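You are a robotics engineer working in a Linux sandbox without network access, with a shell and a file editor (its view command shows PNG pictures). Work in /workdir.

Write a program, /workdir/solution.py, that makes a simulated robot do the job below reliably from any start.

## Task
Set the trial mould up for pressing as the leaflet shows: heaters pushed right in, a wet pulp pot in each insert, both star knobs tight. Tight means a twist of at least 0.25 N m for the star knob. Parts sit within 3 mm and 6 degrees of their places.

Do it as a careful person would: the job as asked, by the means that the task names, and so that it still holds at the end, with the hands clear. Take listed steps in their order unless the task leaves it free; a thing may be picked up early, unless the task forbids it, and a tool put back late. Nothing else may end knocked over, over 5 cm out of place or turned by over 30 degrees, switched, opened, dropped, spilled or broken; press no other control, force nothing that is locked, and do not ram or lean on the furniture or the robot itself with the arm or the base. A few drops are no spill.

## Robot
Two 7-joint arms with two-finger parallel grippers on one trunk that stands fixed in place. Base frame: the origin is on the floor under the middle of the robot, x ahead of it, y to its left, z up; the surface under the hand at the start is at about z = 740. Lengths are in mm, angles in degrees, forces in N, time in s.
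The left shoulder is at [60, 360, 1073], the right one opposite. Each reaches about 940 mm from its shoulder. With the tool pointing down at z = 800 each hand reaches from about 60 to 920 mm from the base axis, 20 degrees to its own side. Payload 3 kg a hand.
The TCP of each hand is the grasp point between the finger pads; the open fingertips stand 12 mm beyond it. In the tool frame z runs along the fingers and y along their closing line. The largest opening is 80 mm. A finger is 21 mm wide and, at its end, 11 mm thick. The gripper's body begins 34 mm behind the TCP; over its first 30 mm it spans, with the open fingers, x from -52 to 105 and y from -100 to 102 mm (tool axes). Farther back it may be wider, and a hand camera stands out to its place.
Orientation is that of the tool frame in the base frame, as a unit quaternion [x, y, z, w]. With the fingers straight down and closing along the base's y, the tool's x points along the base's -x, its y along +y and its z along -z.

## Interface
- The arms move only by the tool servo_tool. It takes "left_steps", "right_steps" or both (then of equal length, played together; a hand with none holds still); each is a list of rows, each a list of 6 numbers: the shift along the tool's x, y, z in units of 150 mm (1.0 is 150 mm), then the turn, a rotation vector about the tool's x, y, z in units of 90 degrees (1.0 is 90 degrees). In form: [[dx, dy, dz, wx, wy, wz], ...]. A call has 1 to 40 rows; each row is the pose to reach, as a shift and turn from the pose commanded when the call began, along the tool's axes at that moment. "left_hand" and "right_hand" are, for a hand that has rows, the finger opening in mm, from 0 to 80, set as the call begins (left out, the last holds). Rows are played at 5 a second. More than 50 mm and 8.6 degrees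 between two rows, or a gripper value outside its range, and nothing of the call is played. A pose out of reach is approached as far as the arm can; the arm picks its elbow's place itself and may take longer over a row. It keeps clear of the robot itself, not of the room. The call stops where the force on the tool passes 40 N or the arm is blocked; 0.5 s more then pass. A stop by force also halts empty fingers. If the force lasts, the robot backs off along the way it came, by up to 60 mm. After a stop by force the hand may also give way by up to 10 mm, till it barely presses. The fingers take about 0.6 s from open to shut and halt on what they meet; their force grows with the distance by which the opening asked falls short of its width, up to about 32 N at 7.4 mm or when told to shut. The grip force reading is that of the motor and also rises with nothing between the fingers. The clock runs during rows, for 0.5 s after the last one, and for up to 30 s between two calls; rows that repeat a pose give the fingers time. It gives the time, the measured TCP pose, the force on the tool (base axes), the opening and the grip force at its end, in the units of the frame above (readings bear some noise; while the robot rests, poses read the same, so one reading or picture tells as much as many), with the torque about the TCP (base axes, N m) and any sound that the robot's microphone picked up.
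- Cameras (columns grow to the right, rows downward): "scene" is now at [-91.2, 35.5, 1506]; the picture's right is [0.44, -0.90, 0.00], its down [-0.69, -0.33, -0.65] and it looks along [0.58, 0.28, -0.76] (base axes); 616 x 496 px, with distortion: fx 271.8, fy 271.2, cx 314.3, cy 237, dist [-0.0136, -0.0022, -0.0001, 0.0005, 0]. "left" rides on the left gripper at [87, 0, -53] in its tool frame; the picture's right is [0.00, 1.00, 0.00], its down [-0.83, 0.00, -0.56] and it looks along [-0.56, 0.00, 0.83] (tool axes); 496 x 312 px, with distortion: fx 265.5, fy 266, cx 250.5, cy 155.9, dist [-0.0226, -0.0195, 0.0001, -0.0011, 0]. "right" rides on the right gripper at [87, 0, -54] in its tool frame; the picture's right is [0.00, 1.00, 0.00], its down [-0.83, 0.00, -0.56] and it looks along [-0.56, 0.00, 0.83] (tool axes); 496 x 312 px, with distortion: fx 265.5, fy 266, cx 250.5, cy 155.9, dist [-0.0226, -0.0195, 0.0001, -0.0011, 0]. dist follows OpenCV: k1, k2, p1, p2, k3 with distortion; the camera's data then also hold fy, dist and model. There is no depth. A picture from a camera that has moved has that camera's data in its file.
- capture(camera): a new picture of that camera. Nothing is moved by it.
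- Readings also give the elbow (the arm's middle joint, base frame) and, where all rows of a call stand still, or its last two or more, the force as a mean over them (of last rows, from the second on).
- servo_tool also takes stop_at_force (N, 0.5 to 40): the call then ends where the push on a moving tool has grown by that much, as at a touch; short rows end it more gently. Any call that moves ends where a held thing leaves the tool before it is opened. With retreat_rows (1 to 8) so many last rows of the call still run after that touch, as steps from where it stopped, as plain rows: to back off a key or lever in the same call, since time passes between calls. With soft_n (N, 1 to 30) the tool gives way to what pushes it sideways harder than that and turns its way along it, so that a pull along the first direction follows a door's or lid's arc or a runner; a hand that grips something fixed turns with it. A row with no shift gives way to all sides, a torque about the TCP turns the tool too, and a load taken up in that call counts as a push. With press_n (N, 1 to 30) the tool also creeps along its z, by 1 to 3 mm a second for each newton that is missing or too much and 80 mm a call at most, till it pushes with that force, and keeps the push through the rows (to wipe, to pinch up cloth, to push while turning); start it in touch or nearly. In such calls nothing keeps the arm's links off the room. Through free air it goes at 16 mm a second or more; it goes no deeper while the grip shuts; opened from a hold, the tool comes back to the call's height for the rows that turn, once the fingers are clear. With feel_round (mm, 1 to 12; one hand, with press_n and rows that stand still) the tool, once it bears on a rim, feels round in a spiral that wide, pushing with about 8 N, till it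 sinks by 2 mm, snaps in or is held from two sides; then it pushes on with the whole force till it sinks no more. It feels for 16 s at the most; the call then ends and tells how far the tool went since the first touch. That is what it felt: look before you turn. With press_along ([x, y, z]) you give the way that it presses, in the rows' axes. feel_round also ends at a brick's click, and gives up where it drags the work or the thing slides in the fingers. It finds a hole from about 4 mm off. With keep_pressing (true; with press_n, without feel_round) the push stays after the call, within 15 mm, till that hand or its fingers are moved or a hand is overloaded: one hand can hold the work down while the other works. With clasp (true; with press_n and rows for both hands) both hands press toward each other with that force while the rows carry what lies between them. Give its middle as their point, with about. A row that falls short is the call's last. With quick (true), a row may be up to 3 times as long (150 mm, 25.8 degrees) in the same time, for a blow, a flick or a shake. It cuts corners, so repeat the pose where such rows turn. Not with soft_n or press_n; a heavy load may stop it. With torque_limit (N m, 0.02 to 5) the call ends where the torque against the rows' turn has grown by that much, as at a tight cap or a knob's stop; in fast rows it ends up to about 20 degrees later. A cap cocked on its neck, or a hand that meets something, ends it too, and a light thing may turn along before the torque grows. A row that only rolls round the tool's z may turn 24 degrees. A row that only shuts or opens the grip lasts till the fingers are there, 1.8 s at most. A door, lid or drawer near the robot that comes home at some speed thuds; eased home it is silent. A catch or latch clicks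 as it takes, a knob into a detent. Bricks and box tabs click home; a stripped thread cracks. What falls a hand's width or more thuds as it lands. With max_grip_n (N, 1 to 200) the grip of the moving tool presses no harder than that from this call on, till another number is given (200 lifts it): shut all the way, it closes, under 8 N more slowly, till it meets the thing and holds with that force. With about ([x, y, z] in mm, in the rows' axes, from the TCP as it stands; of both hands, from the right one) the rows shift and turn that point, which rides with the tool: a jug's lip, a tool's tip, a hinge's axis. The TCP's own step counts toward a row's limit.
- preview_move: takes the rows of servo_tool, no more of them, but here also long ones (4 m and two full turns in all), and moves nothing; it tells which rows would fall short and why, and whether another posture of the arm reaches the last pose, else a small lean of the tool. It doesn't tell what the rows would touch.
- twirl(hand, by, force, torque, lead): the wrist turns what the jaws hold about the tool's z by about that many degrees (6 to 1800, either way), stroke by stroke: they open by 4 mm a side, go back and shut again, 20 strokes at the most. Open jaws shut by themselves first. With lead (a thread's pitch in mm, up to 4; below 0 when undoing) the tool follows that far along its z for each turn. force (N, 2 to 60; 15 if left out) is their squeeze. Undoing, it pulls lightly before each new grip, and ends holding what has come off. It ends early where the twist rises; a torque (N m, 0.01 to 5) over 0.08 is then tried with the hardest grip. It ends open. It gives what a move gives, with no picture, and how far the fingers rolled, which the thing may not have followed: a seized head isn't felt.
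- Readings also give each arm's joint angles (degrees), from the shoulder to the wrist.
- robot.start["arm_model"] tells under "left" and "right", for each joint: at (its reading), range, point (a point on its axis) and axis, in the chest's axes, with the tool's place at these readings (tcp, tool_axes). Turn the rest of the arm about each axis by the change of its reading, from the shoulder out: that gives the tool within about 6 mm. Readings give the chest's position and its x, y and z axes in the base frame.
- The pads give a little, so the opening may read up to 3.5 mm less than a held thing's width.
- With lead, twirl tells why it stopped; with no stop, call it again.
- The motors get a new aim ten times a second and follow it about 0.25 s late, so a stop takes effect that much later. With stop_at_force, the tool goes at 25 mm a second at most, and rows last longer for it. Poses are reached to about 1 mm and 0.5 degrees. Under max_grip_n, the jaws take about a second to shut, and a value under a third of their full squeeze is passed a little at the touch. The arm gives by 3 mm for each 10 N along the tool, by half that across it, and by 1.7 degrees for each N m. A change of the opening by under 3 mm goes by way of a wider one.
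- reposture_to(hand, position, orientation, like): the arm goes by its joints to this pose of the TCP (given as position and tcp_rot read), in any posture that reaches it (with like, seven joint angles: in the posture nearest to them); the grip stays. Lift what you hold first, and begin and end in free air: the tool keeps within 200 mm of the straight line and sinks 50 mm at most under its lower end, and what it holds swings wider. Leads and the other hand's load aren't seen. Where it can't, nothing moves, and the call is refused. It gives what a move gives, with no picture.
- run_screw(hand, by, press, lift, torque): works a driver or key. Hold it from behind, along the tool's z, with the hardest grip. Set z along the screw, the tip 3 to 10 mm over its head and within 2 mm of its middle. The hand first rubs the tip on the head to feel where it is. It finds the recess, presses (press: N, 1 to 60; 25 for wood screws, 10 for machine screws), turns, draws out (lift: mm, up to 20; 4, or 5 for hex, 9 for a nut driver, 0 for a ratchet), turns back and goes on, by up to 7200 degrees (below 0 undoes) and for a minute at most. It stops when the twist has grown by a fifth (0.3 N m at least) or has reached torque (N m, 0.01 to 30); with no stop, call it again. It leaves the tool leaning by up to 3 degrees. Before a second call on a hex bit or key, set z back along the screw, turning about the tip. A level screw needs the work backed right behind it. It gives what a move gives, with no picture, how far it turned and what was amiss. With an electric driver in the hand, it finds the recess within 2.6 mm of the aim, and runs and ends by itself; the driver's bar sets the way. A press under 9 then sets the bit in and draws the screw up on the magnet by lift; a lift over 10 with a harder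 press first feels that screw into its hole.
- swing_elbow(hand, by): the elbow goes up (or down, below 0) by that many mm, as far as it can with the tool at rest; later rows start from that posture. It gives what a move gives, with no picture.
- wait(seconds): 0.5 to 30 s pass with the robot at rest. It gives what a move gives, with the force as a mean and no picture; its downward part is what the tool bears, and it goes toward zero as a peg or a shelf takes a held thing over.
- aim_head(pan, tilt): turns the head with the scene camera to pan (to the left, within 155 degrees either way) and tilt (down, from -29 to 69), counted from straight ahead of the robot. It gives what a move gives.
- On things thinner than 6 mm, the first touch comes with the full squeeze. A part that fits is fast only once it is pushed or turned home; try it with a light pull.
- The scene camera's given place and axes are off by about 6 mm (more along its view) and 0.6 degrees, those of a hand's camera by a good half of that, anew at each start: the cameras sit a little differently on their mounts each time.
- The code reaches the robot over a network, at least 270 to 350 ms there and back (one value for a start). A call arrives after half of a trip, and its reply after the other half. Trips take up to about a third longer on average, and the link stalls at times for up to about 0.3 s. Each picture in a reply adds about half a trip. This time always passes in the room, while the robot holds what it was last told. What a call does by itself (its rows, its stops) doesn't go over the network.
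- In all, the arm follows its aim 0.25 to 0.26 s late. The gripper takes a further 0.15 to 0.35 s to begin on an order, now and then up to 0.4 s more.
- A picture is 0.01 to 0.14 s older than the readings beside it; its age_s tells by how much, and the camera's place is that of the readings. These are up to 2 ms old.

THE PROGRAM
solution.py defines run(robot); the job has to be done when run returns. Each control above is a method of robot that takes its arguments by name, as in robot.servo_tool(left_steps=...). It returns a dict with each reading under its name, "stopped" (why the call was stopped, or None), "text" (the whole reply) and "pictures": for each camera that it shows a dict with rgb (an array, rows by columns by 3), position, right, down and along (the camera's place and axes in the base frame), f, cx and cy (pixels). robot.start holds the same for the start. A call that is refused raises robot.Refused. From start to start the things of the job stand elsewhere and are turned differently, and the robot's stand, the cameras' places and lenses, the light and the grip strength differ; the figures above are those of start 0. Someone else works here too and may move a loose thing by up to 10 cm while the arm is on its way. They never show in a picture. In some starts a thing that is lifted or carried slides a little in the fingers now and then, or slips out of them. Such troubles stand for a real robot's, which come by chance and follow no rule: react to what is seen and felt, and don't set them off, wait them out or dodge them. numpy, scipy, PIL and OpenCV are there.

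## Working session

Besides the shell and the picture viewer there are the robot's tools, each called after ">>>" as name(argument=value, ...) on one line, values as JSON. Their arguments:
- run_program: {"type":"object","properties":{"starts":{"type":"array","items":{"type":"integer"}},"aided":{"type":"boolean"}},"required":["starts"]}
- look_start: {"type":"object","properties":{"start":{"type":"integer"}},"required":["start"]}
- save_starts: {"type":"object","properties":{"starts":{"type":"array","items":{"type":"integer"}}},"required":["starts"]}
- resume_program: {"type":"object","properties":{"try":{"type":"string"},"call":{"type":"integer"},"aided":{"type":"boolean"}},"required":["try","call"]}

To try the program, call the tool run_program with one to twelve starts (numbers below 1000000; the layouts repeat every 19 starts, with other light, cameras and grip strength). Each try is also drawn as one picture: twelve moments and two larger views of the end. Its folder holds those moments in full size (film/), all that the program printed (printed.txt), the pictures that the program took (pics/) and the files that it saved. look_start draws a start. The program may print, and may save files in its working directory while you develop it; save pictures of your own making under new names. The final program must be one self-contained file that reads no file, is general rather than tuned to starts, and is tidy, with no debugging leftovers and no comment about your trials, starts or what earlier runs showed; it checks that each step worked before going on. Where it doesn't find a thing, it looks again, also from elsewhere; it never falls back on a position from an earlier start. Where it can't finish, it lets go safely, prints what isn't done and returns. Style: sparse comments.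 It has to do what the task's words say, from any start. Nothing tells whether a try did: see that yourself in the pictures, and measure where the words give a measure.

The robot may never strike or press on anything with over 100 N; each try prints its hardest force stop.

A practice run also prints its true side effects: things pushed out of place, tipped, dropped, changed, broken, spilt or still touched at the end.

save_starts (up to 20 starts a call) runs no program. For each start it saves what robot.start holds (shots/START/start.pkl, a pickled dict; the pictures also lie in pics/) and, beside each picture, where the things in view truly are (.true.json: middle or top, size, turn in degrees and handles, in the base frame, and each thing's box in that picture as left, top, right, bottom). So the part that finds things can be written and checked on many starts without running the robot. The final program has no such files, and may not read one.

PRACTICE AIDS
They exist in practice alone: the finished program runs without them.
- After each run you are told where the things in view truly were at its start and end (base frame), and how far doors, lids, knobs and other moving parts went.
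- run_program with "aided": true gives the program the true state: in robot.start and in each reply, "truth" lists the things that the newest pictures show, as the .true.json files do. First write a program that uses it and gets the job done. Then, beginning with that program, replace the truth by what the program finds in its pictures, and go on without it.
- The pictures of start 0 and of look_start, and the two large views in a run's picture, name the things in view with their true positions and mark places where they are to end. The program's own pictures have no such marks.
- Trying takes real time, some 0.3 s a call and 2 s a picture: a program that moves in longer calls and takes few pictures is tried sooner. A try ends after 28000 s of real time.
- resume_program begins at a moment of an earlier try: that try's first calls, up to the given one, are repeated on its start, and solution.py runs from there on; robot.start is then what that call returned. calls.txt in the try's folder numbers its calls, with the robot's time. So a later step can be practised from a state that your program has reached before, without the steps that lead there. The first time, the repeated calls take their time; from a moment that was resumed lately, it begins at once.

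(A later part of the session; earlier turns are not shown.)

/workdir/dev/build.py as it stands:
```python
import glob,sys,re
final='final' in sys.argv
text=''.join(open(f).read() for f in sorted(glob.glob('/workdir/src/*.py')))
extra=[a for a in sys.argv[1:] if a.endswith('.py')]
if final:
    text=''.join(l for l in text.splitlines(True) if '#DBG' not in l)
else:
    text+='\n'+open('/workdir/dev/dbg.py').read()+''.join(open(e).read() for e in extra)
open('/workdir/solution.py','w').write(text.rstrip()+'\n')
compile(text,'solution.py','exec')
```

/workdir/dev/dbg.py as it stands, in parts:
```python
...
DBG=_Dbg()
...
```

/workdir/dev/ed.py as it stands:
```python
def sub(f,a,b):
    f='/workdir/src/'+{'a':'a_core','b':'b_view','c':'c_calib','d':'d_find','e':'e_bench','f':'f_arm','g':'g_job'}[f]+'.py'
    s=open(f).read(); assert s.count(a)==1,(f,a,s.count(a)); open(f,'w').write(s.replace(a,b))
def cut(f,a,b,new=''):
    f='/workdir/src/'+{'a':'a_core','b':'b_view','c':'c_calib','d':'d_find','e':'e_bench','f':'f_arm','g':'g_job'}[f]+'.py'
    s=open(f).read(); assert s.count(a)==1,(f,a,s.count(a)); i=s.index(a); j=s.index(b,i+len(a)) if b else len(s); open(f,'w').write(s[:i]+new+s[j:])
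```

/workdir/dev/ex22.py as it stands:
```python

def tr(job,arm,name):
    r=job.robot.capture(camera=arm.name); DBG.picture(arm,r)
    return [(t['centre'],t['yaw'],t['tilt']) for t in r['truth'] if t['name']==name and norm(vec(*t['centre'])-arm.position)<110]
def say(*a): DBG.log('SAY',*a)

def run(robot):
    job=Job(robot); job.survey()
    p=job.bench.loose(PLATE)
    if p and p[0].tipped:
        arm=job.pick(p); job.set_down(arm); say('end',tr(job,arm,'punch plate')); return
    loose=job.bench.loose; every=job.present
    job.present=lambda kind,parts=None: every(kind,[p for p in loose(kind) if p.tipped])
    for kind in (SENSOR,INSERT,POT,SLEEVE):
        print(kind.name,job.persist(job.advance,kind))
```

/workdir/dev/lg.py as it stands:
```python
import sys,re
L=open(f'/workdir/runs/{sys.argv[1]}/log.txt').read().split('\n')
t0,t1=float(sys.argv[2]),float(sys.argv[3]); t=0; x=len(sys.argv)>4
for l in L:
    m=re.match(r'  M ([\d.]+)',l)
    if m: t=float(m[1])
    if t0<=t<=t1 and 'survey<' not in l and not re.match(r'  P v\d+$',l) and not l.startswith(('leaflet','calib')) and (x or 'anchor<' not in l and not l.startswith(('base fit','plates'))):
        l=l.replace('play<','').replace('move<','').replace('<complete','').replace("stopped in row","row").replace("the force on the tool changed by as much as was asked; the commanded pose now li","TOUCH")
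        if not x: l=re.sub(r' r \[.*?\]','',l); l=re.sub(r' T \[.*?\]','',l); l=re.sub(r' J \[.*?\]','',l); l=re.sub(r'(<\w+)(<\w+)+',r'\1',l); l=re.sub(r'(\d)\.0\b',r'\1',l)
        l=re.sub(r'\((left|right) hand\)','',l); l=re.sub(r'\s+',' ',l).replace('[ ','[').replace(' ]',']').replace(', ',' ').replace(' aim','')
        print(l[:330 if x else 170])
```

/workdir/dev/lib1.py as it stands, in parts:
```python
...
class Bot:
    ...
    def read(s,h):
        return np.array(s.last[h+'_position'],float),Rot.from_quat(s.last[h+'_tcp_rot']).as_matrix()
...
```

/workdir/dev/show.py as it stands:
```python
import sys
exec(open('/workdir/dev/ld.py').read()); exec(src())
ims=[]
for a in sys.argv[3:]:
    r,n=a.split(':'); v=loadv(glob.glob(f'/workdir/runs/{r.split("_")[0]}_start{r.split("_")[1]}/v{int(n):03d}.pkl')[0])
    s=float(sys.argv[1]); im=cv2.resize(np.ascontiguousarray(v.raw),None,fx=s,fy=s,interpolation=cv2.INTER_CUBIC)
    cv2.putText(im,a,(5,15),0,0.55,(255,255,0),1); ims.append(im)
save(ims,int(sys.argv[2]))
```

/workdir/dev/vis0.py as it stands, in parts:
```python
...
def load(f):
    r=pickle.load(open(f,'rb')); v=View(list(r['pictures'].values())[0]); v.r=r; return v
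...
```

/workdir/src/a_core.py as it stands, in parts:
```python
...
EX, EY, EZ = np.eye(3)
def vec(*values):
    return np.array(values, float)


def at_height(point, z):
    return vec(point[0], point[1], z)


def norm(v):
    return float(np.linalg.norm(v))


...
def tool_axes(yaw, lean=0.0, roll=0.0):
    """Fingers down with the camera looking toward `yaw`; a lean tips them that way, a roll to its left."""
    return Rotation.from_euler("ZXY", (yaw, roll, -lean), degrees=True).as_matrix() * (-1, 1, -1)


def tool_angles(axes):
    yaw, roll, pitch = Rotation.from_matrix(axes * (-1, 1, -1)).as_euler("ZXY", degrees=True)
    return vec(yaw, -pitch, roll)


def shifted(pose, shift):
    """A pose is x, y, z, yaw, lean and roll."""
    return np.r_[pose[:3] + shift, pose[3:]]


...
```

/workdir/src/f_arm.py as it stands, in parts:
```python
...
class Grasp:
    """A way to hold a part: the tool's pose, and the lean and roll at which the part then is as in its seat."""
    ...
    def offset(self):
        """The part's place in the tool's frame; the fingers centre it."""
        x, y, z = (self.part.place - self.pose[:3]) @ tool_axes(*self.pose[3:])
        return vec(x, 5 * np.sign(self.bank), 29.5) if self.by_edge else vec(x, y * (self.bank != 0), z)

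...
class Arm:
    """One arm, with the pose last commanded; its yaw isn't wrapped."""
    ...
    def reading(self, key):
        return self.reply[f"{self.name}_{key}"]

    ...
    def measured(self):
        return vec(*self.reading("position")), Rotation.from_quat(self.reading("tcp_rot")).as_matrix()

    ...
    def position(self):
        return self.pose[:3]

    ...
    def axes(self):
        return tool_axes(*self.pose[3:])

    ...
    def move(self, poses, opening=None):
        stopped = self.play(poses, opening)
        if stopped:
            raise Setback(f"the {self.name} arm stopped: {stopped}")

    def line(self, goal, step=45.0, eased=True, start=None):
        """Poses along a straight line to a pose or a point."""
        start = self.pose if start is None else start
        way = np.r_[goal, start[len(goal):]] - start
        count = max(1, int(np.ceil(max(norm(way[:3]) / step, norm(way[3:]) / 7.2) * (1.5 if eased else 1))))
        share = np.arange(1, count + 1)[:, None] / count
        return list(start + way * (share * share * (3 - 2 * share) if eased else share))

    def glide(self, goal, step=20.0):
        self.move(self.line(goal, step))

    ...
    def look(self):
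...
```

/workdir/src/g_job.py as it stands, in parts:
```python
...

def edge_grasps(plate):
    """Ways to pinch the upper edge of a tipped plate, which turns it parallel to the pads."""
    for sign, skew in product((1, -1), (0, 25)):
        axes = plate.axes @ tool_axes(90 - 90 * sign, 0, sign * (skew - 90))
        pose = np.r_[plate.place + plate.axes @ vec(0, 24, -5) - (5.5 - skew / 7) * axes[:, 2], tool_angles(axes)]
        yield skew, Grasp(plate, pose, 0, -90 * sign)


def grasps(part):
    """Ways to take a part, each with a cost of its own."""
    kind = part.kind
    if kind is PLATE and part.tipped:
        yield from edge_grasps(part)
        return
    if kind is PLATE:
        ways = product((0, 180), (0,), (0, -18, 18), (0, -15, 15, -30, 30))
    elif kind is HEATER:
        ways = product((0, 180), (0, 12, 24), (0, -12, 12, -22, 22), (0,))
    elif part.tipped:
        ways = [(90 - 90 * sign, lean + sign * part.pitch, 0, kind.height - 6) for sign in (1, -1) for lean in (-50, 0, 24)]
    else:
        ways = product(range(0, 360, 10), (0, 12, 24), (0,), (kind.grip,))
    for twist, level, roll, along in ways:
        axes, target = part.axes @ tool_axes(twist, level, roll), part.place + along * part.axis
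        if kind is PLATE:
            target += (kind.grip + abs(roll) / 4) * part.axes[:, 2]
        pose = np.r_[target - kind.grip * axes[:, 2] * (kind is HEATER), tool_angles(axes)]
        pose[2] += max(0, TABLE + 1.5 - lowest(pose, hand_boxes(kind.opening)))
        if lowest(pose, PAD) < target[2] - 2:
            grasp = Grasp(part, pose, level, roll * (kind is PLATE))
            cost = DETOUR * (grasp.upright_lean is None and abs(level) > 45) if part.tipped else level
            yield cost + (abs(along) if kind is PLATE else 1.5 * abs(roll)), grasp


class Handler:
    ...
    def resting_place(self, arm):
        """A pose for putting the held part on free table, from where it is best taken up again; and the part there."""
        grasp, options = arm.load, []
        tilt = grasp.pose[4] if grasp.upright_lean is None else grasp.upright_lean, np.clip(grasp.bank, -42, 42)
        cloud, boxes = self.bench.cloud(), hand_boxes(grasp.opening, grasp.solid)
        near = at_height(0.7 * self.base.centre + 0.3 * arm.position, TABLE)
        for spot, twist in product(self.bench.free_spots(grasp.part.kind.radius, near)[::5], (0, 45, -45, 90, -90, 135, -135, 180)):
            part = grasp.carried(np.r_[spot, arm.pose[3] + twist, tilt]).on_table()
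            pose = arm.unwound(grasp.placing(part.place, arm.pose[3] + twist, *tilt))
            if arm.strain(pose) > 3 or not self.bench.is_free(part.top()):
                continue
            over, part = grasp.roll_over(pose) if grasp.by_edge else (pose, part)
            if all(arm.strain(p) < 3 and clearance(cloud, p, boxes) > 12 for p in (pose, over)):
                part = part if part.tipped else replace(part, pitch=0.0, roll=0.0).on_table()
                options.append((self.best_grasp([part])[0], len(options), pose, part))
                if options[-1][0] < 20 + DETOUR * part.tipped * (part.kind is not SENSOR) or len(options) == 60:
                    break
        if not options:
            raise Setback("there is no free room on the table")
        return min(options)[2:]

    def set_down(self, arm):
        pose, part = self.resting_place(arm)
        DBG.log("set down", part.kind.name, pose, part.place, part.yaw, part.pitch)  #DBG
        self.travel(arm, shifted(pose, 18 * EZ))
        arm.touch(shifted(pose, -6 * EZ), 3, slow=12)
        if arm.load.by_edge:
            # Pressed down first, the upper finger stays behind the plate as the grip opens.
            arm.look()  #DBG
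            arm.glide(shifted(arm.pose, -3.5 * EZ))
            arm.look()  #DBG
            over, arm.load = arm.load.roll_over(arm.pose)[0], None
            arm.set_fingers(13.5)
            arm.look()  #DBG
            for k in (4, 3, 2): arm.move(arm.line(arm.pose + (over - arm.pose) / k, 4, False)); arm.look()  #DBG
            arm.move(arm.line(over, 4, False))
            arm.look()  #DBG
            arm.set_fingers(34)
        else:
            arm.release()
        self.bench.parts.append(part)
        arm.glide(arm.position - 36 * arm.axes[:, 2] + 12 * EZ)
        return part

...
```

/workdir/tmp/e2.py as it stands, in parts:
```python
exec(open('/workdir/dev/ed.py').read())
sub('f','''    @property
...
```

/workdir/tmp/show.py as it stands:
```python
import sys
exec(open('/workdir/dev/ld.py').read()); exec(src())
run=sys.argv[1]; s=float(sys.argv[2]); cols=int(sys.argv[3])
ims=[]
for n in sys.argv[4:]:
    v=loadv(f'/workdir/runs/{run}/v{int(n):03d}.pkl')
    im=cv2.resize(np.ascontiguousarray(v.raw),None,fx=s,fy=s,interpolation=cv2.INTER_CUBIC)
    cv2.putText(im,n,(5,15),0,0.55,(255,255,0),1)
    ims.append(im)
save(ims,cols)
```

```bash
cd /workdir && for r in 032_start34 032_start20 032_start24; do echo == $r; python3 dev/lg.py $r 55 200 | cut -c1-150; done
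```

```text
== 032_start34
 M 58.5 l travel<pick [614.4 454.2 853.1] -105 0 25 d [0.2 0.3 -0.2] F [-0.2 0.7 0.6] w 33.7 0.1 
 P v013 plate [642 447 758] y-105 t65 e rest [570 450 758] y-90 t0
sight punch plate [659.16 441.84 765.35] [0.15 -0.29 0.46] 0.98 [74.86 0.24 64.83]
grasp left punch plate [642.68 446.3 789.93 -105.14 0. 25.17] 0 61
 M 60.7 l pick [619.7 452.5 840.6] -105 0 25 d [0.3 -0.5 0.5] F [-0.3 0.2 0.1] w 33.7 0.1 
 M 64.2 l touch<pick [642.7 446.3 789.9] -105 0 25 d [-0.4 -0.1 -0.] F [-1.3 0 0.8] w 33.7 0.1 
 M 66.2 l grip<pick [642.7 446.3 789.9] -105 0 25 d [1.1 0. 0.4] F [-0.8 -2.6 5.2] w 9.8 42.9 
 P v014 plate [643 447 758] y-105 t65
set down punch plate [760. 592. 792.48 -105.14 0. 42.] [751.26 594.15 779.] 74.86343367066796 0
 M 71.4 l travel<set_down [760. 592. 810.5] -105 0 42 d [-0.5 0.8 0.5] F [0.1 -0.3 -4.6] w 9.8 43.1 
 M 74.1 l touch<set_down [760. 592. 786.5] -105 0 42 d [-2. 0.7 6.7] F [0.1 -0.2 -3.8] w 9.8 43.3 ['row 9 : TOUCH']
 P v015 plate [768 590 761] y-105 t48
 M 75.6 l glide<set_down [760. 592. 789.7] -105 0 42 d [-1.6 0.9 3.4] F [-1.9 -1.4 4.3] w 9.8 43.2 
 P v016 plate [768 590 760] y-105 t48
 M 78.8 l set_fingers<set_down [760. 592. 789.7] -105 0 42 d [1.7 -0.9 3.2] F [2.1 0 2.9] w 13.7 2.3 
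 P v017 plate [770 590 760] y-105 t55
 M 80.7 l set_down [748.9 595. 789.7] -105 0 42 d [0.2 -0.5 2.6] F [0.9 0.8 6.4] w 13.8 2.1 
 P v018 plate [764 592 762] y-105 t38
 M 82.7 l set_down [737.8 598. 789.7] -105 0 42 d [0.2 -0.1 -1.1] F [-1 -0.4 1.3] w 13.7 1.7 
 P v019 plate [757 593 762] y-105 t19
 M 84.6 l set_down [726.7 601. 789.7] -105 0 42 d [0.4 -0.1 -0.6] F [-1 1.1 1.4] w 13.9 0.1 
 P v020 plate [752 595 761] y-105 t6
 M 86.6 l set_down [715.6 604. 789.7] -105 0 42 d [0.9 0.7 -1.] F [-0.5 0.4 1] w 13.8 0.1 
 P v021 plate [750 595 760] y-105 t0
 M 88.9 l set_fingers<set_down [715.6 604. 789.7] -105 0 42 d [1. 0.5 -1.1] F [-0.2 0.1 0.2] w 33.6 0.1 
 M 90.5 l glide<set_down [692.3 610.3 828.5] -105 0 42 d [-0.4 -0.6 -0.6] F [0.6 -0.5 -0.3] w 33.6 0 
SAY end [([750 595 760] -105 0)]

== 032_start20
 M 57.5 r travel<park [400. -500. 980.] -0 0 0 d [3.9 0.1 2.8] F [-0.1 0.3 -0.2] w 20.2 0.1 
 M 61.9 l travel<pick [655.4 639.9 854.1] -82 -0 -24 d [1.1 0.2 -1.8] F [0.2 0.1 -1.1] w 33.5 0.1 
 P v013 plate [630 637 758] y-82 t65
sight punch plate [611.68 634.4 765.03] [0.34 0.26 0.08] 0.98 [-82.75 -0.07 65.08]
grasp left punch plate [628.51 636.54 789.68 -82.75 0. -24.92] 0 64
 M 64.2 l pick [651.9 639.5 840.5] -83 0 -25 d [1.3 -0. 0.2] F [-0.1 -0.2 -0.9] w 33.5 0.1 
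 M 67.6 l touch<pick [628.5 636.5 789.7] -83 0 -25 d [-1. 0.8 0.4] F [-0.1 -0.1 -0.6] w 33.5 0.1 
 M 69.7 l grip<pick [628.5 636.5 789.7] -83 0 -25 d [-1.4 0.8 0.6] F [-2.7 -0.6 2.1] w 9.8 33.5 
 P v014 plate [630 637 758] y-83 t65
set down punch plate [504. 704. 792.48 7.25 0. -42.] [503.51 713.01 779.] 7.254333417256198 0
 M 75.1 l travel<set_down [504. 704. 810.5] 7 0 -42 d [-0.7 2. -0.2] F [-0.4 -0.3 -3.7] w 9.8 32.8 
 M 77.8 l touch<set_down [504. 704. 786.5] 7 0 -42 d [0.3 0. 5.3] F [0 0.4 -3] w 9.8 32.8 ['row 9 : TOUCH']
 P v015 plate [506 697 760] y7 t48
 M 79.3 l glide<set_down [504. 704. 788.3] 7 0 -42 d [0.3 -0.1 3.5] F [-1.5 0.2 3.5] w 9.8 33.1 
 P v016 plate [506 697 760] y7 t48
 M 81.7 l set_fingers<set_down [504. 704. 788.3] 7 0 -42 d [0.3 -0.2 3.6] F [-0.6 -0.9 0.1] w 13.8 0 
 P v017 plate [506 692 758] y8 t65
 M 83.6 l set_down [502.5 715.4 788.3] 7 0 -42 d [0.1 -0.6 -0.4] F [-0.1 -0.2 -0.1] w 13.8 0 
 P v018 plate [506 692 758] y8 t65
 M 85.5 l set_down [501.1 726.8 788.3] 7 0 -42 d [1.6 0.7 -0.8] F [0.2 1.1 -0.5] w 13.8 0 
 P v019 plate [506 692 758] y8 t65
 M 87.5 l set_down [499.6 738.2 788.3] 7 0 -42 d [0.6 -0.8 1.4] F [-0.4 -0.5 0.8] w 13.8 0.1 
 M 89.4 l set_down [498.2 749.6 788.3] 7 0 -42 d [-0.5 -0.3 0.] F [0.2 -0.1 -1] w 13.8 0 
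 M 91.6 l set_fingers<set_down [498.2 749.6 788.3] 7 0 -42 d [-0.3 -0.6 0.] F [-0.5 0 -0.8] w 33.8 0.1 
 M 93.2 l glide<set_down [495.1 773.5 827.1] 7 0 -42 d [-0.3 -0.7 0.3] F [1.3 -0.2 0.3] w 33.8 0 
SAY end [([506 692 758] 8 65)]

== 032_start24
 M 57.1 r travel<park [400. -500. 980.] -0 0 0 d [1.3 -1.1 0.1] F [-0.3 0.2 -0.5] w 19.8 0.1 
 M 62.1 l travel<pick [687. 525.9 856.5] -99 0 20 d [0.5 -1.1 0.3] F [0 0 -0.6] w 33.6 0 
 P v013 plate [707 523 759] y80 t69
sight punch plate [726.05 519.79 764.96] [0.86 0.31 0.23] 0.91 [80.25 0.22 68.67]
grasp left punch plate [710.89 522.39 790.62 -99.75 0. 21.33] 0 62
 M 64.5 l pick [690.8 525.8 842.8] -100 0 21 d [1.1 1.5 -0.3] F [0.1 0.1 -0.1] w 33.6 0 
 M 68 l touch<pick [710.9 522.4 790.6] -100 0 21 d [1.1 1. 0.1] F [0.4 -0.4 -0.1] w 33.6 0 
 M 70.1 l grip<pick [710.9 522.4 790.6] -100 0 21 d [0.2 0.8 1.3] F [-0.2 0.4 1.4] w 9.7 25.2 
 P v014 plate [709 523 759] y80 t68
set down punch plate [520. 704. 792.48 -99.75 0. 42.] [511.03 704.95 779.] 80.24645400317871 0
 M 76.1 l travel<set_down [520. 704. 810.5] -100 0 42 d [0.4 1.7 -0.6] F [-0.5 0.6 -3.9] w 9.7 24.9 
 M 79 l touch<set_down [520. 704. 786.5] -100 0 42 d [0.4 0.5 6.1] F [0.1 -1 -3] w 9.7 24.9 ['row 10 : the force on the tool changed by as much as was
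 P v015 plate [529 703 761] y80 t48
 M 80.7 l glide<set_down [520. 704. 789.1] -100 0 42 d [0.4 0.1 3.5] F [0.2 0.9 2.6] w 9.7 24.5 
 P v016 plate [528 702 761] y80 t48
 M 83.3 l set_fingers<set_down [520. 704. 789.1] -100 0 42 d [0.6 0. 3.6] F [-0.1 -0.7 -0.4] w 13.7 0 
 P v017 plate [530 702 758] y80 t65
 M 85.5 l set_down [508.7 705.9 789.1] -100 0 42 d [1.3 -0. 0.5] F [-0.4 -0.4 0.3] w 13.7 0 
 P v018 plate [530 702 758] y80 t65
 M 87.8 l set_down [497.3 707.9 789.1] -100 0 42 d [-0.1 -0.3 0.2] F [-0.3 -0.3 0.6] w 13.7 0 
 P v019 plate [530 702 758] y80 t65
 M 89.9 l set_down [486. 709.8 789.1] -100 0 42 d [0. 0.3 1.6] F [0.4 0 -0.1] w 13.7 0.1 
 P v020 plate [530 702 758] y80 t65
 M 92 l set_down [474.7 711.8 789.1] -100 0 42 d [0.2 -0.3 0.2] F [-0.1 -0.2 -0.3] w 13.7 0 
 M 94.5 l set_fingers<set_down [474.7 711.8 789.1] -100 0 42 d [0.4 -0.4 0.2] F [0 -0.7 0.2] w 33.5 0.1 
 M 96.2 l glide<set_down [450.9 715.9 827.9] -100 0 42 d [1.8 -0.6 -1.8] F [1 -0.1 -0.6] w 33.5 0 
SAY end [([530 702 758] 80 65)]
```

```bash
cd /workdir && tail -22 runs/032_start20/calls.txt | cut -c1-200; tail -22 runs/032_start24/calls.txt | cut -c1-120 | head -8; grep -n "TOUCH\|as was asked" runs/032_start20/log.txt | cut -c1-400
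```

```text
24 64.2 s servo_tool
25 67.6 s servo_tool
26 69.7 s servo_tool
27 70.0 s capture
28 75.1 s servo_tool
29 77.8 s servo_tool
30 78.2 s capture
31 79.3 s servo_tool
32 79.6 s capture
33 81.7 s servo_tool
34 82.0 s capture
35 83.6 s servo_tool
36 83.9 s capture
37 85.5 s servo_tool
38 85.9 s capture
39 87.5 s servo_tool
40 87.8 s capture
41 89.4 s servo_tool
42 89.8 s capture
43 91.6 s servo_tool
44 93.2 s servo_tool
45 93.5 s capture
24 64.5 s servo_tool
25 68.0 s servo_tool
26 70.1 s servo_tool
27 70.4 s capture
28 76.1 s servo_tool
29 79.0 s servo_tool
30 79.4 s capture
31 80.7 s servo_tool
46:  M 77.8 l play<touch<set_down aim [504.  704.  786.5] 7 0 -42 d [0.3 0.  5.3] r [-0.2  0.  -0.1] F [0.0, 0.4, -3.0] T [0.09, 0.14, -0.02] w 9.8 32.8 J [-44, 43, -3, 99, 35, 72, -61] ['stopped in row 9 (left hand): the force on the tool changed by as much as was asked; the commanded pose now li']
```

```bash
cd /workdir && cat > dev/ex23.py <<'E'

def tr(robot,arm):
    r=robot.capture(camera=arm.name)
    return [(t['centre'],t['yaw'],t['tilt']) for t in r['truth'] if t['name']=='punch plate']
def run(robot):
    arm=Arm(robot,'left')
    print(robot.start['text'][:400])
    h=-at_height(arm.axes[:,2],0); h/=norm(h)
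    p0=arm.position.copy()
    def rep(s):
        d=arm.measured[0]-p0; F=vec(*arm.reading('contact_force'))
        print(s,'h,v',round(d@h,1),round(d[2],1),'F',round(F@h,1),F[2],'w',arm.width,tr(robot,arm))
    rep('start')
    for k in range(3):
        arm.glide(shifted(arm.pose,-1.5*EZ)); rep(f'down {k}')
    arm.move([shifted(arm.pose,h*0.3*k) for k in range(1,7)],13.5); rep('open')
    for k in range(5):
        arm.move(arm.line(shifted(arm.pose,9*h),4,False)); rep('drag')
E
python3 dev/build.py dev/ex23.py
```

```text
(no output)
```

>>> resume_program(try="032_start20", call=29, aided=true)

```text
start 20: the program ran to its end; ended at 95 s after 19 calls; force stops 0; side effects: none; picture: runs/033_start20/film.png
truly, at the start (base frame, mm): cartridge heater middle [536.0, -7.0, 764.0], turned -55.0 degrees; cavity insert middle [461.0, 432.0, 760.0], turned -23.0 degrees; wet pulp pot middle [475.0, 312.0, 756.0], turned -50.0 degrees; cartridge heater middle [569.0, -55.0, 764.0], turned -55.0 degrees; cavity insert middle [460.0, 507.0, 760.0], turned -90.0 degrees; wet pulp pot middle [571.0, 420.0, 756.0], turned -58.0 degrees; cartridge heater middle [603.0, -102.0, 764.0], turned -55.0 degrees; cavity insert middle [431.0, 596.0, 760.0], turned -33.0 degrees; wet pulp pot middle [552.0, 627.0, 756.0], turned -67.0 degrees; heat sensor middle [432.0, 161.0, 759.0], turned 98.0 degrees; punch plate middle [630.0, 637.0, 758.0], turned -82.0 degrees; stop sleeve middle [494.0, 167.0, 758.0], turned 18.0 degrees; stop sleeve middle [741.0, -95.0, 758.0], turned 96.0 degrees; star knob middle [574.0, -259.0, 749.0], turned -144.0 degrees; star knob middle [827.0, -118.0, 749.0], turned -69.0 degrees; mould base middle [605.0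, 200.0, 794.0], turned -90.0 degrees
truly, at the end (base frame, mm): cartridge heater middle [536.0, -7.0, 764.0], turned -55.0 degrees; cavity insert middle [461.0, 432.0, 760.0], turned -23.0 degrees; wet pulp pot middle [475.0, 312.0, 756.0], turned -50.0 degrees; cartridge heater middle [569.0, -55.0, 764.0], turned -55.0 degrees; cavity insert middle [460.0, 507.0, 760.0], turned -90.0 degrees; wet pulp pot middle [571.0, 420.0, 756.0], turned -58.0 degrees; cartridge heater middle [603.0, -102.0, 764.0], turned -55.0 degrees; cavity insert middle [431.0, 596.0, 760.0], turned -33.0 degrees; wet pulp pot middle [552.0, 627.0, 756.0], turned -67.0 degrees; heat sensor middle [432.0, 161.0, 759.0], turned 98.0 degrees; punch plate middle [506.0, 693.0, 758.0], turned 7.0 degrees; stop sleeve middle [494.0, 167.0, 758.0], turned 18.0 degrees; stop sleeve middle [741.0, -95.0, 758.0], turned 96.0 degrees; star knob middle [574.0, -259.0, 749.0], turned -144.0 degrees; star knob middle [827.0, -118.0, 749.0], turned -69.0 degrees; white plate rest middle [683.0, 527.0, 758.0], turned -87.0 degrees
clock: 76.7
left_position: [506.2, 705.5, 792.3]
left_tcp_rot: [-0.058, 0.932, -0.356, 0.023]
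left_contact_force: [0.0, 0.0, -4.1]
left_wrist_torque: [0.08, -0.05, 0.02]
left_gripper_width: 9.6
left_gripper_force: 32.6
left_joint angles: [-44.3, 42.5, -3.0, 99.6, 34.8, 71.8, -61.3]
left_elbow: [255.0, 552.4, 1247.8]
right_position: [405.3, -499.0, 982.0]
right_tcp_rot: [-0.001, 1.0, 0.002, -0.001]
start h,v 0.0 0.0 F 0.0 -4.1 w 9.6 [([506.0, 696.0, 761.0], 7.0, 48)]
down 0 h,v -0.2 0.0 F -1.3 3.2 w 9.6 [([506.0, 696.0, 760.0], 7.0, 48)]
down 1 h,v -0.1 0.0 F -1.0 3.8 w 9.6 [([506.0, 696.0, 760.0], 7.0, 48)]
down 2 h,v -0.0 -0.1 F -1.6 8.4 w 9.6 [([506.0, 696.0, 760.0], 7.0, 48)]
open h,v 0.5 -3.3 F 0.6 5.9 w 14.1 [([506.0, 693.0, 758.0], 7.0, 65)]
drag h,v 9.5 -5.2 F 0.2 0.1 w 13.6 [([506.0, 693.0, 758.0], 7.0, 65)]
drag h,v 17.7 -5.9 F -0.3 -0.5 w 13.6 [([506.0, 693.0, 758.0], 7.0, 65)]
drag h,v 27.6 -4.4 F 0.1 0.0 w 13.6 [([506.0, 693.0, 758.0], 7.0, 65)]
drag h,v 35.7 -4.5 F -0.5 -1.1 w 13.6 [([506.0, 693.0, 758.0], 7.0, 65)]
drag h,v 45.0 -5.2 F 0.3 0.1 w 13.6 [([506.0, 693.0, 758.0], 7.0, 65)]
```

```bash
cd /workdir && cat > tmp/e.py <<'E'
exec(open('/workdir/dev/ed.py').read())
cut('g','def edge_grasps(plate):','def grasps(part):','''def edge_grasps(plate):
    """Ways to pinch the upper edge of a tipped plate beside its middle punch, which turns it parallel to the pads."""
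    for sign, along, skew in product((1, -1), (22, -22), (0, 25)):
        axes = plate.axes @ tool_axes(90 - 90 * sign, 0, sign * (skew - 90))
        pose = np.r_[plate.place + plate.axes @ vec(along, 24, -5) - (2 - skew / 7) * axes[:, 2], tool_angles(axes)]
        yield skew, Grasp(plate, pose, 0, -90 * sign)


''')
sub('f','5 * np.sign(self.bank), 29.5)','5 * np.sign(self.bank), 26)')
sub('g','np.clip(grasp.bank, -42, 42)','np.clip(grasp.bank, -43, 43)')
sub('g','''            # Pressed down first, the upper finger stays behind the plate as the grip opens.
            arm.look()  #DBG
            arm.glide(shifted(arm.pose, -3.5 * EZ))
''','')
E
python3 tmp/e.py && python3 dev/build.py dev/ex22.py
```

```text
(no output)
```

>>> run_program(starts=[20,24,34], aided=true)

```text
start 20: the program ran to its end; ended at 102 s after 49 calls; force stops 0; side effects: none; picture: runs/034_start20/film.png
truly, at the start (base frame, mm): cartridge heater middle [536.0, -7.0, 764.0], turned -55.0 degrees; cavity insert middle [461.0, 432.0, 760.0], turned -23.0 degrees; wet pulp pot middle [475.0, 312.0, 756.0], turned -50.0 degrees; cartridge heater middle [569.0, -55.0, 764.0], turned -55.0 degrees; cavity insert middle [460.0, 507.0, 760.0], turned -90.0 degrees; wet pulp pot middle [571.0, 420.0, 756.0], turned -58.0 degrees; cartridge heater middle [603.0, -102.0, 764.0], turned -55.0 degrees; cavity insert middle [431.0, 596.0, 760.0], turned -33.0 degrees; wet pulp pot middle [552.0, 627.0, 756.0], turned -67.0 degrees; heat sensor middle [432.0, 161.0, 759.0], turned 98.0 degrees; punch plate middle [630.0, 637.0, 758.0], turned -82.0 degrees; stop sleeve middle [494.0, 167.0, 758.0], turned 18.0 degrees; stop sleeve middle [741.0, -95.0, 758.0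], turned 96.0 degrees; star knob middle [574.0, -259.0, 749.0], turned -144.0 degrees; star knob middle [827.0, -118.0, 749.0], turned -69.0 degrees; mould base middle [605.0, 200.0, 794.0], turned -90.0 degrees
truly, at the end (base frame, mm): cartridge heater middle [536.0, -7.0, 764.0], turned -55.0 degrees; cavity insert middle [461.0, 432.0, 760.0], turned -23.0 degrees; wet pulp pot middle [475.0, 312.0, 756.0], turned -50.0 degrees; cartridge heater middle [569.0, -55.0, 764.0], turned -55.0 degrees; cavity insert middle [460.0, 507.0, 760.0], turned -90.0 degrees; wet pulp pot middle [571.0, 420.0, 756.0], turned -58.0 degrees; cartridge heater middle [603.0, -102.0, 764.0], turned -55.0 degrees; cavity insert middle [431.0, 596.0, 760.0], turned -33.0 degrees; wet pulp pot middle [552.0, 627.0, 756.0], turned -67.0 degrees; heat sensor middle [432.0, 161.0, 759.0], turned 98.0 degrees; punch plate middle [592.0, 712.0, 758.0], turned 7.0 degrees; stop sleeve middle [494.0, 167.0, 758.0], turned 18.0 degrees; stop sleeve middle [741.0, -95.0, 758.0], turned 96.0 degrees; star knob middle [574.0, -259.0, 749.0], turned -144.0 degrees; star knob middle [827.0, -118.0, 749.0], turned -69.0 degrees; white plate rest middle [683.0, 527.0, 758.0], turned -87.0 degrees
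68 SB grasp failed

start 24: the program ran to its end; ended at 95 s after 43 calls; force stops 0; side effects: none; picture: runs/034_start24/film.png
truly, at the start (base frame, mm): cartridge heater middle [423.0, 38.0, 764.0], turned -100.0 degrees; cavity insert middle [411.0, 327.0, 760.0], turned 149.0 degrees; wet pulp pot middle [488.0, 440.0, 756.0], turned -82.0 degrees; cartridge heater middle [413.0, -19.0, 764.0], turned -100.0 degrees; cavity insert middle [394.0, 446.0, 760.0], turned 118.0 degrees; wet pulp pot middle [564.0, 476.0, 756.0], turned -116.0 degrees; cartridge heater middle [403.0, -76.0, 764.0], turned -100.0 degrees; cavity insert middle [381.0, 635.0, 760.0], turned -178.0 degrees; wet pulp pot middle [578.0, 602.0, 756.0], turned 9.0 degrees; heat sensor middle [672.0, 97.0, 759.0], turned 75.0 degrees; punch plate middle [707.0, 523.0, 759.0], turned 80.0 degrees; stop sleeve middle [518.0, 70.0, 758.0], turned 26.0 degrees; stop sleeve middle [380.0, 170.0, 758.0], turned 42.0 degrees; star knob middle [615.0, -71.0, 749.0], turned 93.0 degrees; star knob middle [659.0, -144.0, 749.0], turned 132.0 degrees; mould base middle [555.0, 250.0, 794.0], turned -90.0 degrees
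truly, at the end (base frame, mm): cartridge heater middle [423.0, 38.0, 764.0], turned -100.0 degrees; cavity insert middle [411.0, 327.0, 760.0], turned 149.0 degrees; wet pulp pot middle [488.0, 440.0, 756.0], turned -82.0 degrees; cartridge heater middle [413.0, -19.0, 764.0], turned -100.0 degrees; cavity insert middle [394.0, 446.0, 760.0], turned 118.0 degrees; wet pulp pot middle [564.0, 476.0, 756.0], turned -116.0 degrees; cartridge heater middle [403.0, -76.0, 764.0], turned -100.0 degrees; cavity insert middle [381.0, 635.0, 760.0], turned -178.0 degrees; wet pulp pot middle [578.0, 602.0, 756.0], turned 9.0 degrees; heat sensor middle [672.0, 97.0, 759.0], turned 75.0 degrees; punch plate middle [542.0, 713.0, 758.0], turned 80.0 degrees; stop sleeve middle [518.0, 70.0, 758.0], turned 26.0 degrees; stop sleeve middle [380.0, 170.0, 758.0], turned 42.0 degrees; star knob middle [615.0, -71.0, 749.0], turned 93.0 degrees; star knob middle [659.0, -144.0, 749.0], turned 132.0 degrees; white plate rest middle [654.0, 492.0, 758.0], turned -90.0 degrees

start 34: the program ran to its end; ended at 90 s after 43 calls; force stops 0; side effects: none; picture: runs/034_start34/film.png
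truly, at the start (base frame, mm): cartridge heater middle [362.0, -31.0, 764.0], turned -82.0 degrees; cavity insert middle [387.0, 268.0, 760.0], turned -56.0 degrees; wet pulp pot middle [489.0, 377.0, 756.0], turned 51.0 degrees; cartridge heater middle [369.0, -89.0, 764.0], turned -82.0 degrees; cavity insert middle [372.0, 380.0, 760.0], turned -144.0 degrees; wet pulp pot middle [421.0, 472.0, 756.0], turned 160.0 degrees; cartridge heater middle [377.0, -146.0, 764.0], turned -82.0 degrees; cavity insert middle [511.0, 646.0, 760.0], turned 128.0 degrees; wet pulp pot middle [417.0, 585.0, 756.0], turned 10.0 degrees; heat sensor middle [660.0, 5.0, 759.0], turned 6.0 degrees; punch plate middle [642.0, 447.0, 758.0], turned -105.0 degrees; stop sleeve middle [709.0, -184.0, 758.0], turned -125.0 degrees; stop sleeve middle [580.0, -56.0, 758.0], turned -150.0 degrees; star knob middle [485.0, -220.0, 749.0], turned 162.0 degrees; star knob middle [551.0, -241.0, 749.0], turned 121.0 degrees; mould base middle [505.0, 150.0, 794.0], turned -90.0 degrees
truly, at the end (base frame, mm): cartridge heater middle [362.0, -31.0, 764.0], turned -82.0 degrees; cavity insert middle [387.0, 268.0, 760.0], turned -56.0 degrees; wet pulp pot middle [489.0, 377.0, 756.0], turned 51.0 degrees; cartridge heater middle [369.0, -89.0, 764.0], turned -82.0 degrees; cavity insert middle [372.0, 380.0, 760.0], turned -144.0 degrees; wet pulp pot middle [421.0, 472.0, 756.0], turned 160.0 degrees; cartridge heater middle [377.0, -146.0, 764.0], turned -82.0 degrees; cavity insert middle [511.0, 646.0, 760.0], turned 128.0 degrees; wet pulp pot middle [417.0, 585.0, 756.0], turned 10.0 degrees; heat sensor middle [660.0, 5.0, 759.0], turned 6.0 degrees; punch plate middle [733.0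, 563.0, 758.0], turned -96.0 degrees; stop sleeve middle [709.0, -184.0, 758.0], turned -125.0 degrees; stop sleeve middle [580.0, -56.0, 758.0], turned -150.0 degrees; star knob middle [485.0, -220.0, 749.0], turned 162.0 degrees; star knob middle [551.0, -241.0, 749.0], turned 121.0 degrees; rubber mallet middle [865.0, 570.0, 769.0], turned -98.0 degrees
```

```bash
cd /workdir && for r in runs/034_*; do echo == $r; python3 dev/lg.py $(basename $r) 62 200 | cut -c1-130; done
```

```text
== runs/034_start20
 M 62.1 l travel<pick [656.5 617.7 852.2] -82 -0 -23 d [0.7 1.6 -1.5] F [-0.2 0.1 0.5] w 33.6 0.1 
 P v013 plate [630 637 758] y-82 t65
sight punch plate [611.4 635.68 765.82] [0.3 1.69 -0.36] 0.93 [-82.81 0.02 64.91]
grasp left punch plate [629.58 615.8 787.24 -82.81 -0. -25.09] 0 64
 M 64.3 l pick [653.1 618.8 838.] -83 0 -25 d [-1. -1.3 0.5] F [0.5 0 -0.2] w 33.6 0.1 
 M 67.7 l touch<pick [629.6 615.8 787.2] -83 0 -25 d [5.2 0.2 11.7] F [-0.7 0.9 0.4] w 33.6 0 ['row 13 : the force on the tool cha
SETBACK grasp failed
 M 69.5 l glide<pick [659. 619.5 850.6] -83 0 -25 d [0.4 -0.9 -0.8] F [-1.6 0.6 0.1] w 33.6 0.1 
grasp left punch plate [624.07 659.46 787.24 -82.81 -0. -25.09] 0 63
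 M 72.2 l travel<pick [653.5 663.2 850.6] -83 0 -25 d [-0.8 2.2 0.6] F [-0.3 -0.1 -0.1] w 33.6 0 
 P v014 plate [630 637 758] y-82 t65
sight punch plate [610.78 635.53 765.32] [-0.62 -0.16 -0.5] 0.99 [-82.69 0.02 64.03]
grasp left punch plate [623.73 659.37 786.5 -82.69 0. -25.97] 0 65
 M 74.4 l pick [648. 662.5 836.9] -83 0 -26 d [1.7 0.1 1.2] F [-0.7 -0.4 0] w 33.6 0 
 M 77.8 l touch<pick [623.7 659.4 786.5] -83 0 -26 d [-0.2 -0.7 -0.] F [-0.8 0.1 -1.1] w 33.6 0.1 
 M 79.9 l grip<pick [623.7 659.4 786.5] -83 0 -26 d [0.9 -0.7 0.2] F [1.9 -0.2 -0.3] w 9.4 33.7 
 P v015 plate [629 637 758] y-82 t65
set down punch plate [568. 720. 789.88 7.31 0. -43.] [587.95 733.12 779.] 7.307246635792588 0
 M 85.3 l travel<set_down [568. 720. 807.9] 7 0 -43 d [-0.8 0.9 -0.4] F [-0.8 0 -3.8] w 9.4 33.3 
 M 88.1 l touch<set_down [568. 720. 783.9] 7 0 -43 d [0.1 -0.5 5.3] F [-0.2 0.6 -3.6] w 9.4 33.1 ['row 9 : TOUCH']
 P v016 plate [592 716 761] y7 t48
 M 90 l set_fingers<set_down [568. 720. 789.2] 7 0 -43 d [0.9 0. 0.4] F [-0.4 0.2 -0.4] w 13.4 0 
 P v017 plate [592 712 758] y7 t65
 M 92 l set_down [566.5 731.4 789.2] 7 0 -43 d [0.1 -1.5 -0.3] F [0.8 -1.4 -0.1] w 13.4 0.1 
 P v018 plate [592 712 758] y7 t65
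 M 93.9 l set_down [565.1 742.8 789.2] 7 0 -43 d [-1.1 0.9 0.6] F [0 1.2 -0.2] w 13.4 0 
 P v019 plate [592 712 758] y7 t65
 M 95.9 l set_down [563.6 754.2 789.2] 7 0 -43 d [-0.2 -0.5 1.1] F [-0.4 0.3 0.7] w 13.4 0 
 M 97.8 l set_down [562.1 765.6 789.2] 7 0 -43 d [0.8 -2. 0.3] F [-0.5 -0.4 -0.1] w 13.4 0 
 M 100.2 l set_fingers<set_down [562.1 765.6 789.2] 7 0 -43 d [0.9 -2.1 0.4] F [-0.2 -0.4 0.3] w 33.8 0.1 
 M 101.8 l glide<set_down [559. 790. 827.5] 7 0 -43 d [-0.4 -0.2 -0.3] F [1.1 -0.2 0.2] w 33.8 0 
SAY end [([592 712 758] 7 65)]

== runs/034_start24
 M 62.5 l travel<pick [691.8 547.4 853.2] -99 0 20 d [1. -0.6 0.8] F [0.3 0.2 -0.4] w 33.6 0 
 P v013 plate [707 523 759] y80 t69
sight punch plate [725.82 519.87 764.86] [0.64 0.39 0.13] 0.91 [80.34 0.27 69.13]
grasp left punch plate [715.78 543.9 787.37 -99.66 -0. 20.87] 0 62
 M 64.9 l pick [696.1 547.2 839.7] -100 0 21 d [1.3 1.9 -0.6] F [0.3 0 -0.1] w 33.6 0 
 M 68.3 l touch<pick [715.8 543.9 787.4] -100 0 21 d [2.1 0.5 0.6] F [0.4 -0.3 -0.1] w 33.6 0 
 M 70.5 l grip<pick [715.8 543.9 787.4] -100 0 21 d [1.8 0.7 0.8] F [0.3 1.5 0.6] w 9.8 24.7 
 P v014 plate [709 523 759] y81 t69
set down punch plate [536. 736. 789.88 -99.66 0. 43.] [521.87 715.38 779.] 80.34023059901017 0
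 M 76.5 l travel<set_down [536. 736. 807.9] -100 0 43 d [-0.5 1.4 -0.1] F [0.4 0 -5.1] w 9.8 24.8 
 M 79.4 l touch<set_down [536. 736. 783.9] -100 0 43 d [-0.7 0.2 5.7] F [0.4 0.6 -3.6] w 9.8 24.5 ['row 10 : the force on the tool
 P v015 plate [538 714 761] y80 t47
 M 81.5 l set_fingers<set_down [536. 736. 789.6] -100 0 43 d [0.9 0.5 0.4] F [-0.1 -0.8 1.8] w 13.6 0.5 
 P v016 plate [542 713 758] y80 t65
 M 83.7 l set_down [524.7 737.9 789.6] -100 0 43 d [-0.4 -0. -0.9] F [-0.5 0.7 0.4] w 13.9 0 
 P v017 plate [542 713 758] y80 t65
 M 85.8 l set_down [513.3 739.9 789.6] -100 0 43 d [1.1 -0.5 -1.] F [-0.4 0.8 -0.2] w 13.9 0 
 P v018 plate [542 713 758] y80 t65
 M 87.9 l set_down [502. 741.8 789.6] -100 0 43 d [-0.6 -1. -0.7] F [-0.2 0.6 -0.9] w 13.9 0 
 M 90 l set_down [490.7 743.7 789.6] -100 0 43 d [0.6 1.8 0.5] F [0.1 -0.4 0.4] w 13.9 0.1 
 M 92.4 l set_fingers<set_down [490.7 743.7 789.6] -100 0 43 d [0.6 1.8 0.4] F [1.4 0.5 0.8] w 33.7 0.1 
 M 94.2 l glide<set_down [466.4 747.8 827.9] -100 0 43 d [1.4 -0. 0.3] F [0.1 -0.7 -0.2] w 33.7 0 
SAY end [([542 713 758] 80 65)]

== runs/034_start34
 M 65.2 l touch<pick [649.8 467. 786.5] -105 0 24 d [0.2 0.1 -0.6] F [-1.4 -0.2 0.6] w 33.7 0.1 
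 M 67.3 l grip<pick [649.8 467. 786.5] -105 0 24 d [1. 0.6 -0.4] F [-1.1 1.4 5] w 9.7 42.4 
 P v014 plate [641 447 758] y-105 t66
set down punch plate [776. 576. 789.88 -105.09 0. 43.] [760.01 556.94 779.] 74.913875733669 0
 M 72.4 l travel<set_down [776. 576. 807.9] -105 0 43 d [1.6 -0.9 -0.1] F [0.3 -0.7 -4.2] w 9.7 42.8 
 M 75.3 l touch<set_down [776. 576. 783.9] -105 0 43 d [1.3 0.5 4.8] F [0.4 -0.1 -4.8] w 9.7 43.3 ['row 10 : the force on the tool
 P v015 plate [777 553 761] y-105 t47
 M 77.2 l set_fingers<set_down [776. 576. 788.7] -105 0 43 d [0.3 -1.2 0.9] F [1.4 0.2 0.8] w 13.8 0.7 
 P v016 plate [775 553 758] y-103 t65
 M 79.2 l set_down [764.9 579. 788.7] -105 0 43 d [1.7 0.3 0.1] F [1.2 -1.3 1.7] w 13.9 3.1 
 P v017 plate [765 556 758] y-101 t65
 M 81.1 l set_down [753.8 582. 788.7] -105 0 43 d [-0.2 0.5 1.1] F [2.9 0.2 3.1] w 13.8 2.2 
 P v018 plate [753 558 758] y-99 t65
 M 83.1 l set_down [742.7 585. 788.7] -105 0 43 d [1.6 -0.6 0.4] F [2.3 -2 4.2] w 14 2 
 P v019 plate [744 561 758] y-97 t65
 M 85 l set_down [731.6 588. 788.7] -105 0 43 d [1.1 -0.7 0.9] F [2.1 -1.3 5.8] w 14.2 3.2 
 P v020 plate [733 563 758] y-96 t65
 M 88 l set_fingers<set_down [731.6 588. 788.7] -105 0 43 d [1.1 -0.7 0.9] F [0.8 -0.3 -0.4] w 34.5 0.1 
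 M 89.6 l glide<set_down [707.9 594.4 827.] -105 0 43 d [-1.3 0.4 0.2] F [0.3 -0.1 0.1] w 34.5 0.1 
 P v021 plate [733 563 758] y-96 t65
SAY end [([733 563 758] -96 65)]
```

```bash
cd /workdir && for r in runs/030_*; do echo == $r; python3 dev/lg.py $(basename $r) 62 125 | cut -c1-140 | grep -v "^grasp\|^sight" | head -32; done
```

```text
== runs/030_start20
 M 62.1 l travel<pick [654.7 639.4 855.2] -82 -0 -23 d [1.3 0.5 -1.9] F [0 0.1 -1.2] w 33.5 0.1 
 P v013 plate [630 637 758] y-82 t65
 M 64.3 l pick<fetch [652.2 639.7 840.6] -83 0 -25 d [1.7 -0.5 0.5] F [0.1 -0.2 -0.5] w 33.5 0.1 
 M 67.8 l touch<pick [628.5 636.8 790.] -83 0 -25 d [-1. 1.1 0.5] F [-0.8 0 -0.7] w 33.5 0 
 M 69.8 l grip<pick [628.5 636.8 790.] -83 0 -25 d [-1.2 1.1 0.7] F [-1.6 -0.2 1.2] w 9.9 33 
 P v014 plate [630 637 758] y-83 t65
set down punch plate [616. 704. 791.28 7.16 0. -28.] [614.18 725.68 779.] 7.159339575460862 0
 M 75.3 l travel<set_down [616. 704. 809.3] 7 0 -28 d [-0.6 1.7 -0.8] F [0.7 -0.2 -3.9] w 9.9 32.9 
 M 78.1 l touch<set_down [616. 704. 785.3] 7 0 -28 d [1.3 0.3 6.1] F [0.8 -0.2 -3.1] w 9.9 33.2 ['row 10 : the force on the tool changed by 
 M 79.7 l set_down<fetch [615.1 718.5 792.5] 7 0 -44 d [1.6 0.1 -0.1] F [0.6 0.6 -1.5] w 9.9 33.1 
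 P v015 plate [617 709 761] y7 t47
 M 83.5 l set_down<fetch [611.7 745.7 785.2] 7 0 -38 d [0.9 2.7 7.] F [-0.2 -1 12.4] w 12.2 5.1 
 P v016 plate [613 735 762] y7 t32
 M 86 l set_fingers<release [611.7 745.7 785.2] 7 0 -38 d [-0.3 2. 3.6] F [-0.5 0 0.4] w 34.5 0.1 
 M 87.7 l glide<set_down [608.9 767.5 825.7] 7 0 -38 d [-0. -0.9 -1.6] F [-0.3 0.3 0.3] w 34.5 0 
 M 91.3 l travel<pick [614.2 725.7 842.5] 7 0 0 d [-0.5 -1. 0.] F [0.6 0.3 -0.8] w 62.4 0.1 
 P v017 plate [614 725 758] y7 t65
 M 98.2 l travel<pick [610.7 753.4 853.6] 7 0 -25 d [-0.9 -1. 0.2] F [-0.1 0.3 0.3] w 33.1 0.1 
 P v018 plate [614 725 758] y7 t65
 M 100.4 l pick<fetch [611.5 747.6 841.] 7 -0 -25 d [0. -0. -0.5] F [0.3 -0.2 -0.4] w 33.1 0 
 M 103.9 l touch<pick [614.3 724. 790.3] 7 -0 -25 d [-0. 0.7 0.1] F [-1.3 -0.5 0.4] w 33.1 0 
 M 105.9 l grip<pick [614.3 724. 790.3] 7 -0 -25 d [-0.5 -0. 0.4] F [0.1 -0.3 2.1] w 9.7 33.1 
 P v019 plate [615 725 758] y7 t65
set down punch plate [600. 720. 791.28 6.96 0. -28.] [597.74 741.63 779.] 6.960722552225443 0
 M 108.2 l travel<set_down [600. 720. 809.3] 7 0 -28 d [0. 1. -0.9] F [0.1 -1.5 -4.2] w 9.7 32.9 
 M 110.7 l touch<set_down [600. 720. 785.3] 7 0 -28 d [0.3 1.2 7.5] F [0.4 0.3 -4.7] w 9.7 32.7 ['row 8 : TOUCH']
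 M 112.3 l set_down<fetch [598.6 734.5 793.9] 7 0 -44 d [-0.3 -1.5 -1.1] F [0.6 -0.1 -3.8] w 9.7 32.8 
 P v020 plate [600 724 761] y7 t47
 M 114.7 l set_down<fetch [595.3 761.7 786.6] 7 0 -38 d [2.7 -23.6 7.7] F [-0.3 0.6 0.1] w 0 16.6 ['row 6 : the held thing left the tool; th
SETBACK the punch plate slipped from the fingers
 M 116.1 l glide<rise [598. 738.1 844.3] 7 -0 -43 d [-1.8 1.1 -2.4] F [-0.5 -0.1 0.4] w 0 16.9 
 M 120.2 l travel<park [392. 650. 980.] -0 0 0 d [-0.1 -2.3 -2.4] F [-0.1 0.1 0.8] w 0 16.5 
== runs/030_start34
 M 64.7 l touch<pick [642.2 446. 790.] -105 0 25 d [-0.9 0. -0.1] F [-0.4 0.1 0.6] w 33.7 0 
 M 66.7 l grip<pick [642.2 446. 790.] -105 0 25 d [1.2 -1.6 0.4] F [0.6 0.7 3] w 9.7 42.4 
 P v014 plate [642 447 758] y-105 t65
set down punch plate [776. 544. 791.28 -105.1 0. 28.] [755.23 550.49 779.] 74.90201151807273 0
 M 71.6 l travel<set_down [776. 544. 809.3] -105 0 28 d [1.1 -0.4 0.] F [0.1 0.6 -5.2] w 9.7 43.1 
 M 74.2 l touch<set_down [776. 544. 785.3] -105 0 28 d [0.8 0.6 6.4] F [0.4 -0.8 -3.1] w 9.7 43.2 ['row 9 : TOUCH']
 M 75.8 l set_down<fetch [762.2 548.6 792.8] -105 0 44 d [-0.1 -0.8 0.2] F [0.3 0.2 -4.9] w 9.7 42.9 
 P v015 plate [771 546 761] y-105 t47
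 M 78.5 l set_down<fetch [735.7 555.7 785.5] -105 0 38 d [18.6 -6.6 8.4] F [-2.4 -0.1 2.2] w 0.1 21.5 ['row 7 : the held thing left the tool
SETBACK the punch plate slipped from the fingers
 M 80 l glide<rise [754.3 549.1 843.9] -105 -1 42 d [-1.2 1.9 1.7] F [-0.5 0.9 0.8] w 0.1 23.8 
 M 85.8 l travel<park [392. 650. 980.] -0 0 0 d [-0.1 1.3 0.] F [0.1 -0.1 -0.1] w 0.1 24.4 
 P v017 heater [377 -146 764] y-82 t90
 P v025 d base [505 150 794] y-90 t0
BENCH [504.77 150.38 0.] 0.1 [('heater' [327 -36 764] 7 0 0) ('heater' [342 -150 764] 8 0 0) ('heater' [334 -93 764] 8 0 0) ('sensor' [660 4
STEP 0 punch plate (0 0 838)
```

```bash
cd /workdir && python3 dev/show.py 1.5 2 034_20:13 034_20:14 034_20:15 034_20:16; grep -n "row 13" runs/034_start20/log.txt | cut -c1-330; python3 - <<'E'
import pickle
d=pickle.load(open('/workdir/runs/034_start20/v010.pkl','rb'))
seen={}
import glob
for f in sorted(glob.glob('/workdir/runs/034_start20/v0*.pkl'))[:13]:
    for t in pickle.load(open(f,'rb'))['truth'] or []:
        seen[t['name']]=t
for k,t in seen.items(): print(k,t['centre'],t.get('size'),t['yaw'])
E
```

```text
41:  M 67.7 l play<touch<pick aim [629.6 615.8 787.2] -83 0 -25 d [ 5.2  0.2 11.7] r [ 0.1 -0.3  0.3] F [-0.7, 0.9, 0.4] T [0.05, -0.03, 0.02] w 33.6 0.0 J [-25, 49, 3, 83, -9, 73, -100] ['stopped in row 13 (left hand): the force on the tool changed by as much as was asked; the commanded pose now l']
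cartridge heater [603.0, -102.0, 764.0] [18.0, 18.0, 96.0] -55.0
cavity insert [431.0, 596.0, 760.0] [52.0, 52.0, 40.0] -33.0
wet pulp pot [552.0, 627.0, 756.0] [48.0, 48.0, 32.0] -67.0
heat sensor [432.0, 161.0, 759.0] [15.0, 15.0, 38.0] 98.0
punch plate [630.0, 637.0, 758.0] [252.0, 48.0, 39.0] -82.0
stop sleeve [741.0, -95.0, 758.0] [25.0, 25.0, 36.0] 96.0
star knob [827.0, -118.0, 749.0] [37.0, 37.0, 17.0] -69.0
white sensor block [495.0, -210.0, 749.0] [40.0, 40.0, 18.0] -90.0
mould base [605.0, 200.0, 794.0] [264.0, 108.0, 107.0] -90.0
white plate rest [683.0, 527.0, 758.0] [240.0, 52.0, 37.0] -87.0
white heater cradle [571.0, -52.0, 752.0] [170.0, 100.0, 25.0] -55.0
```

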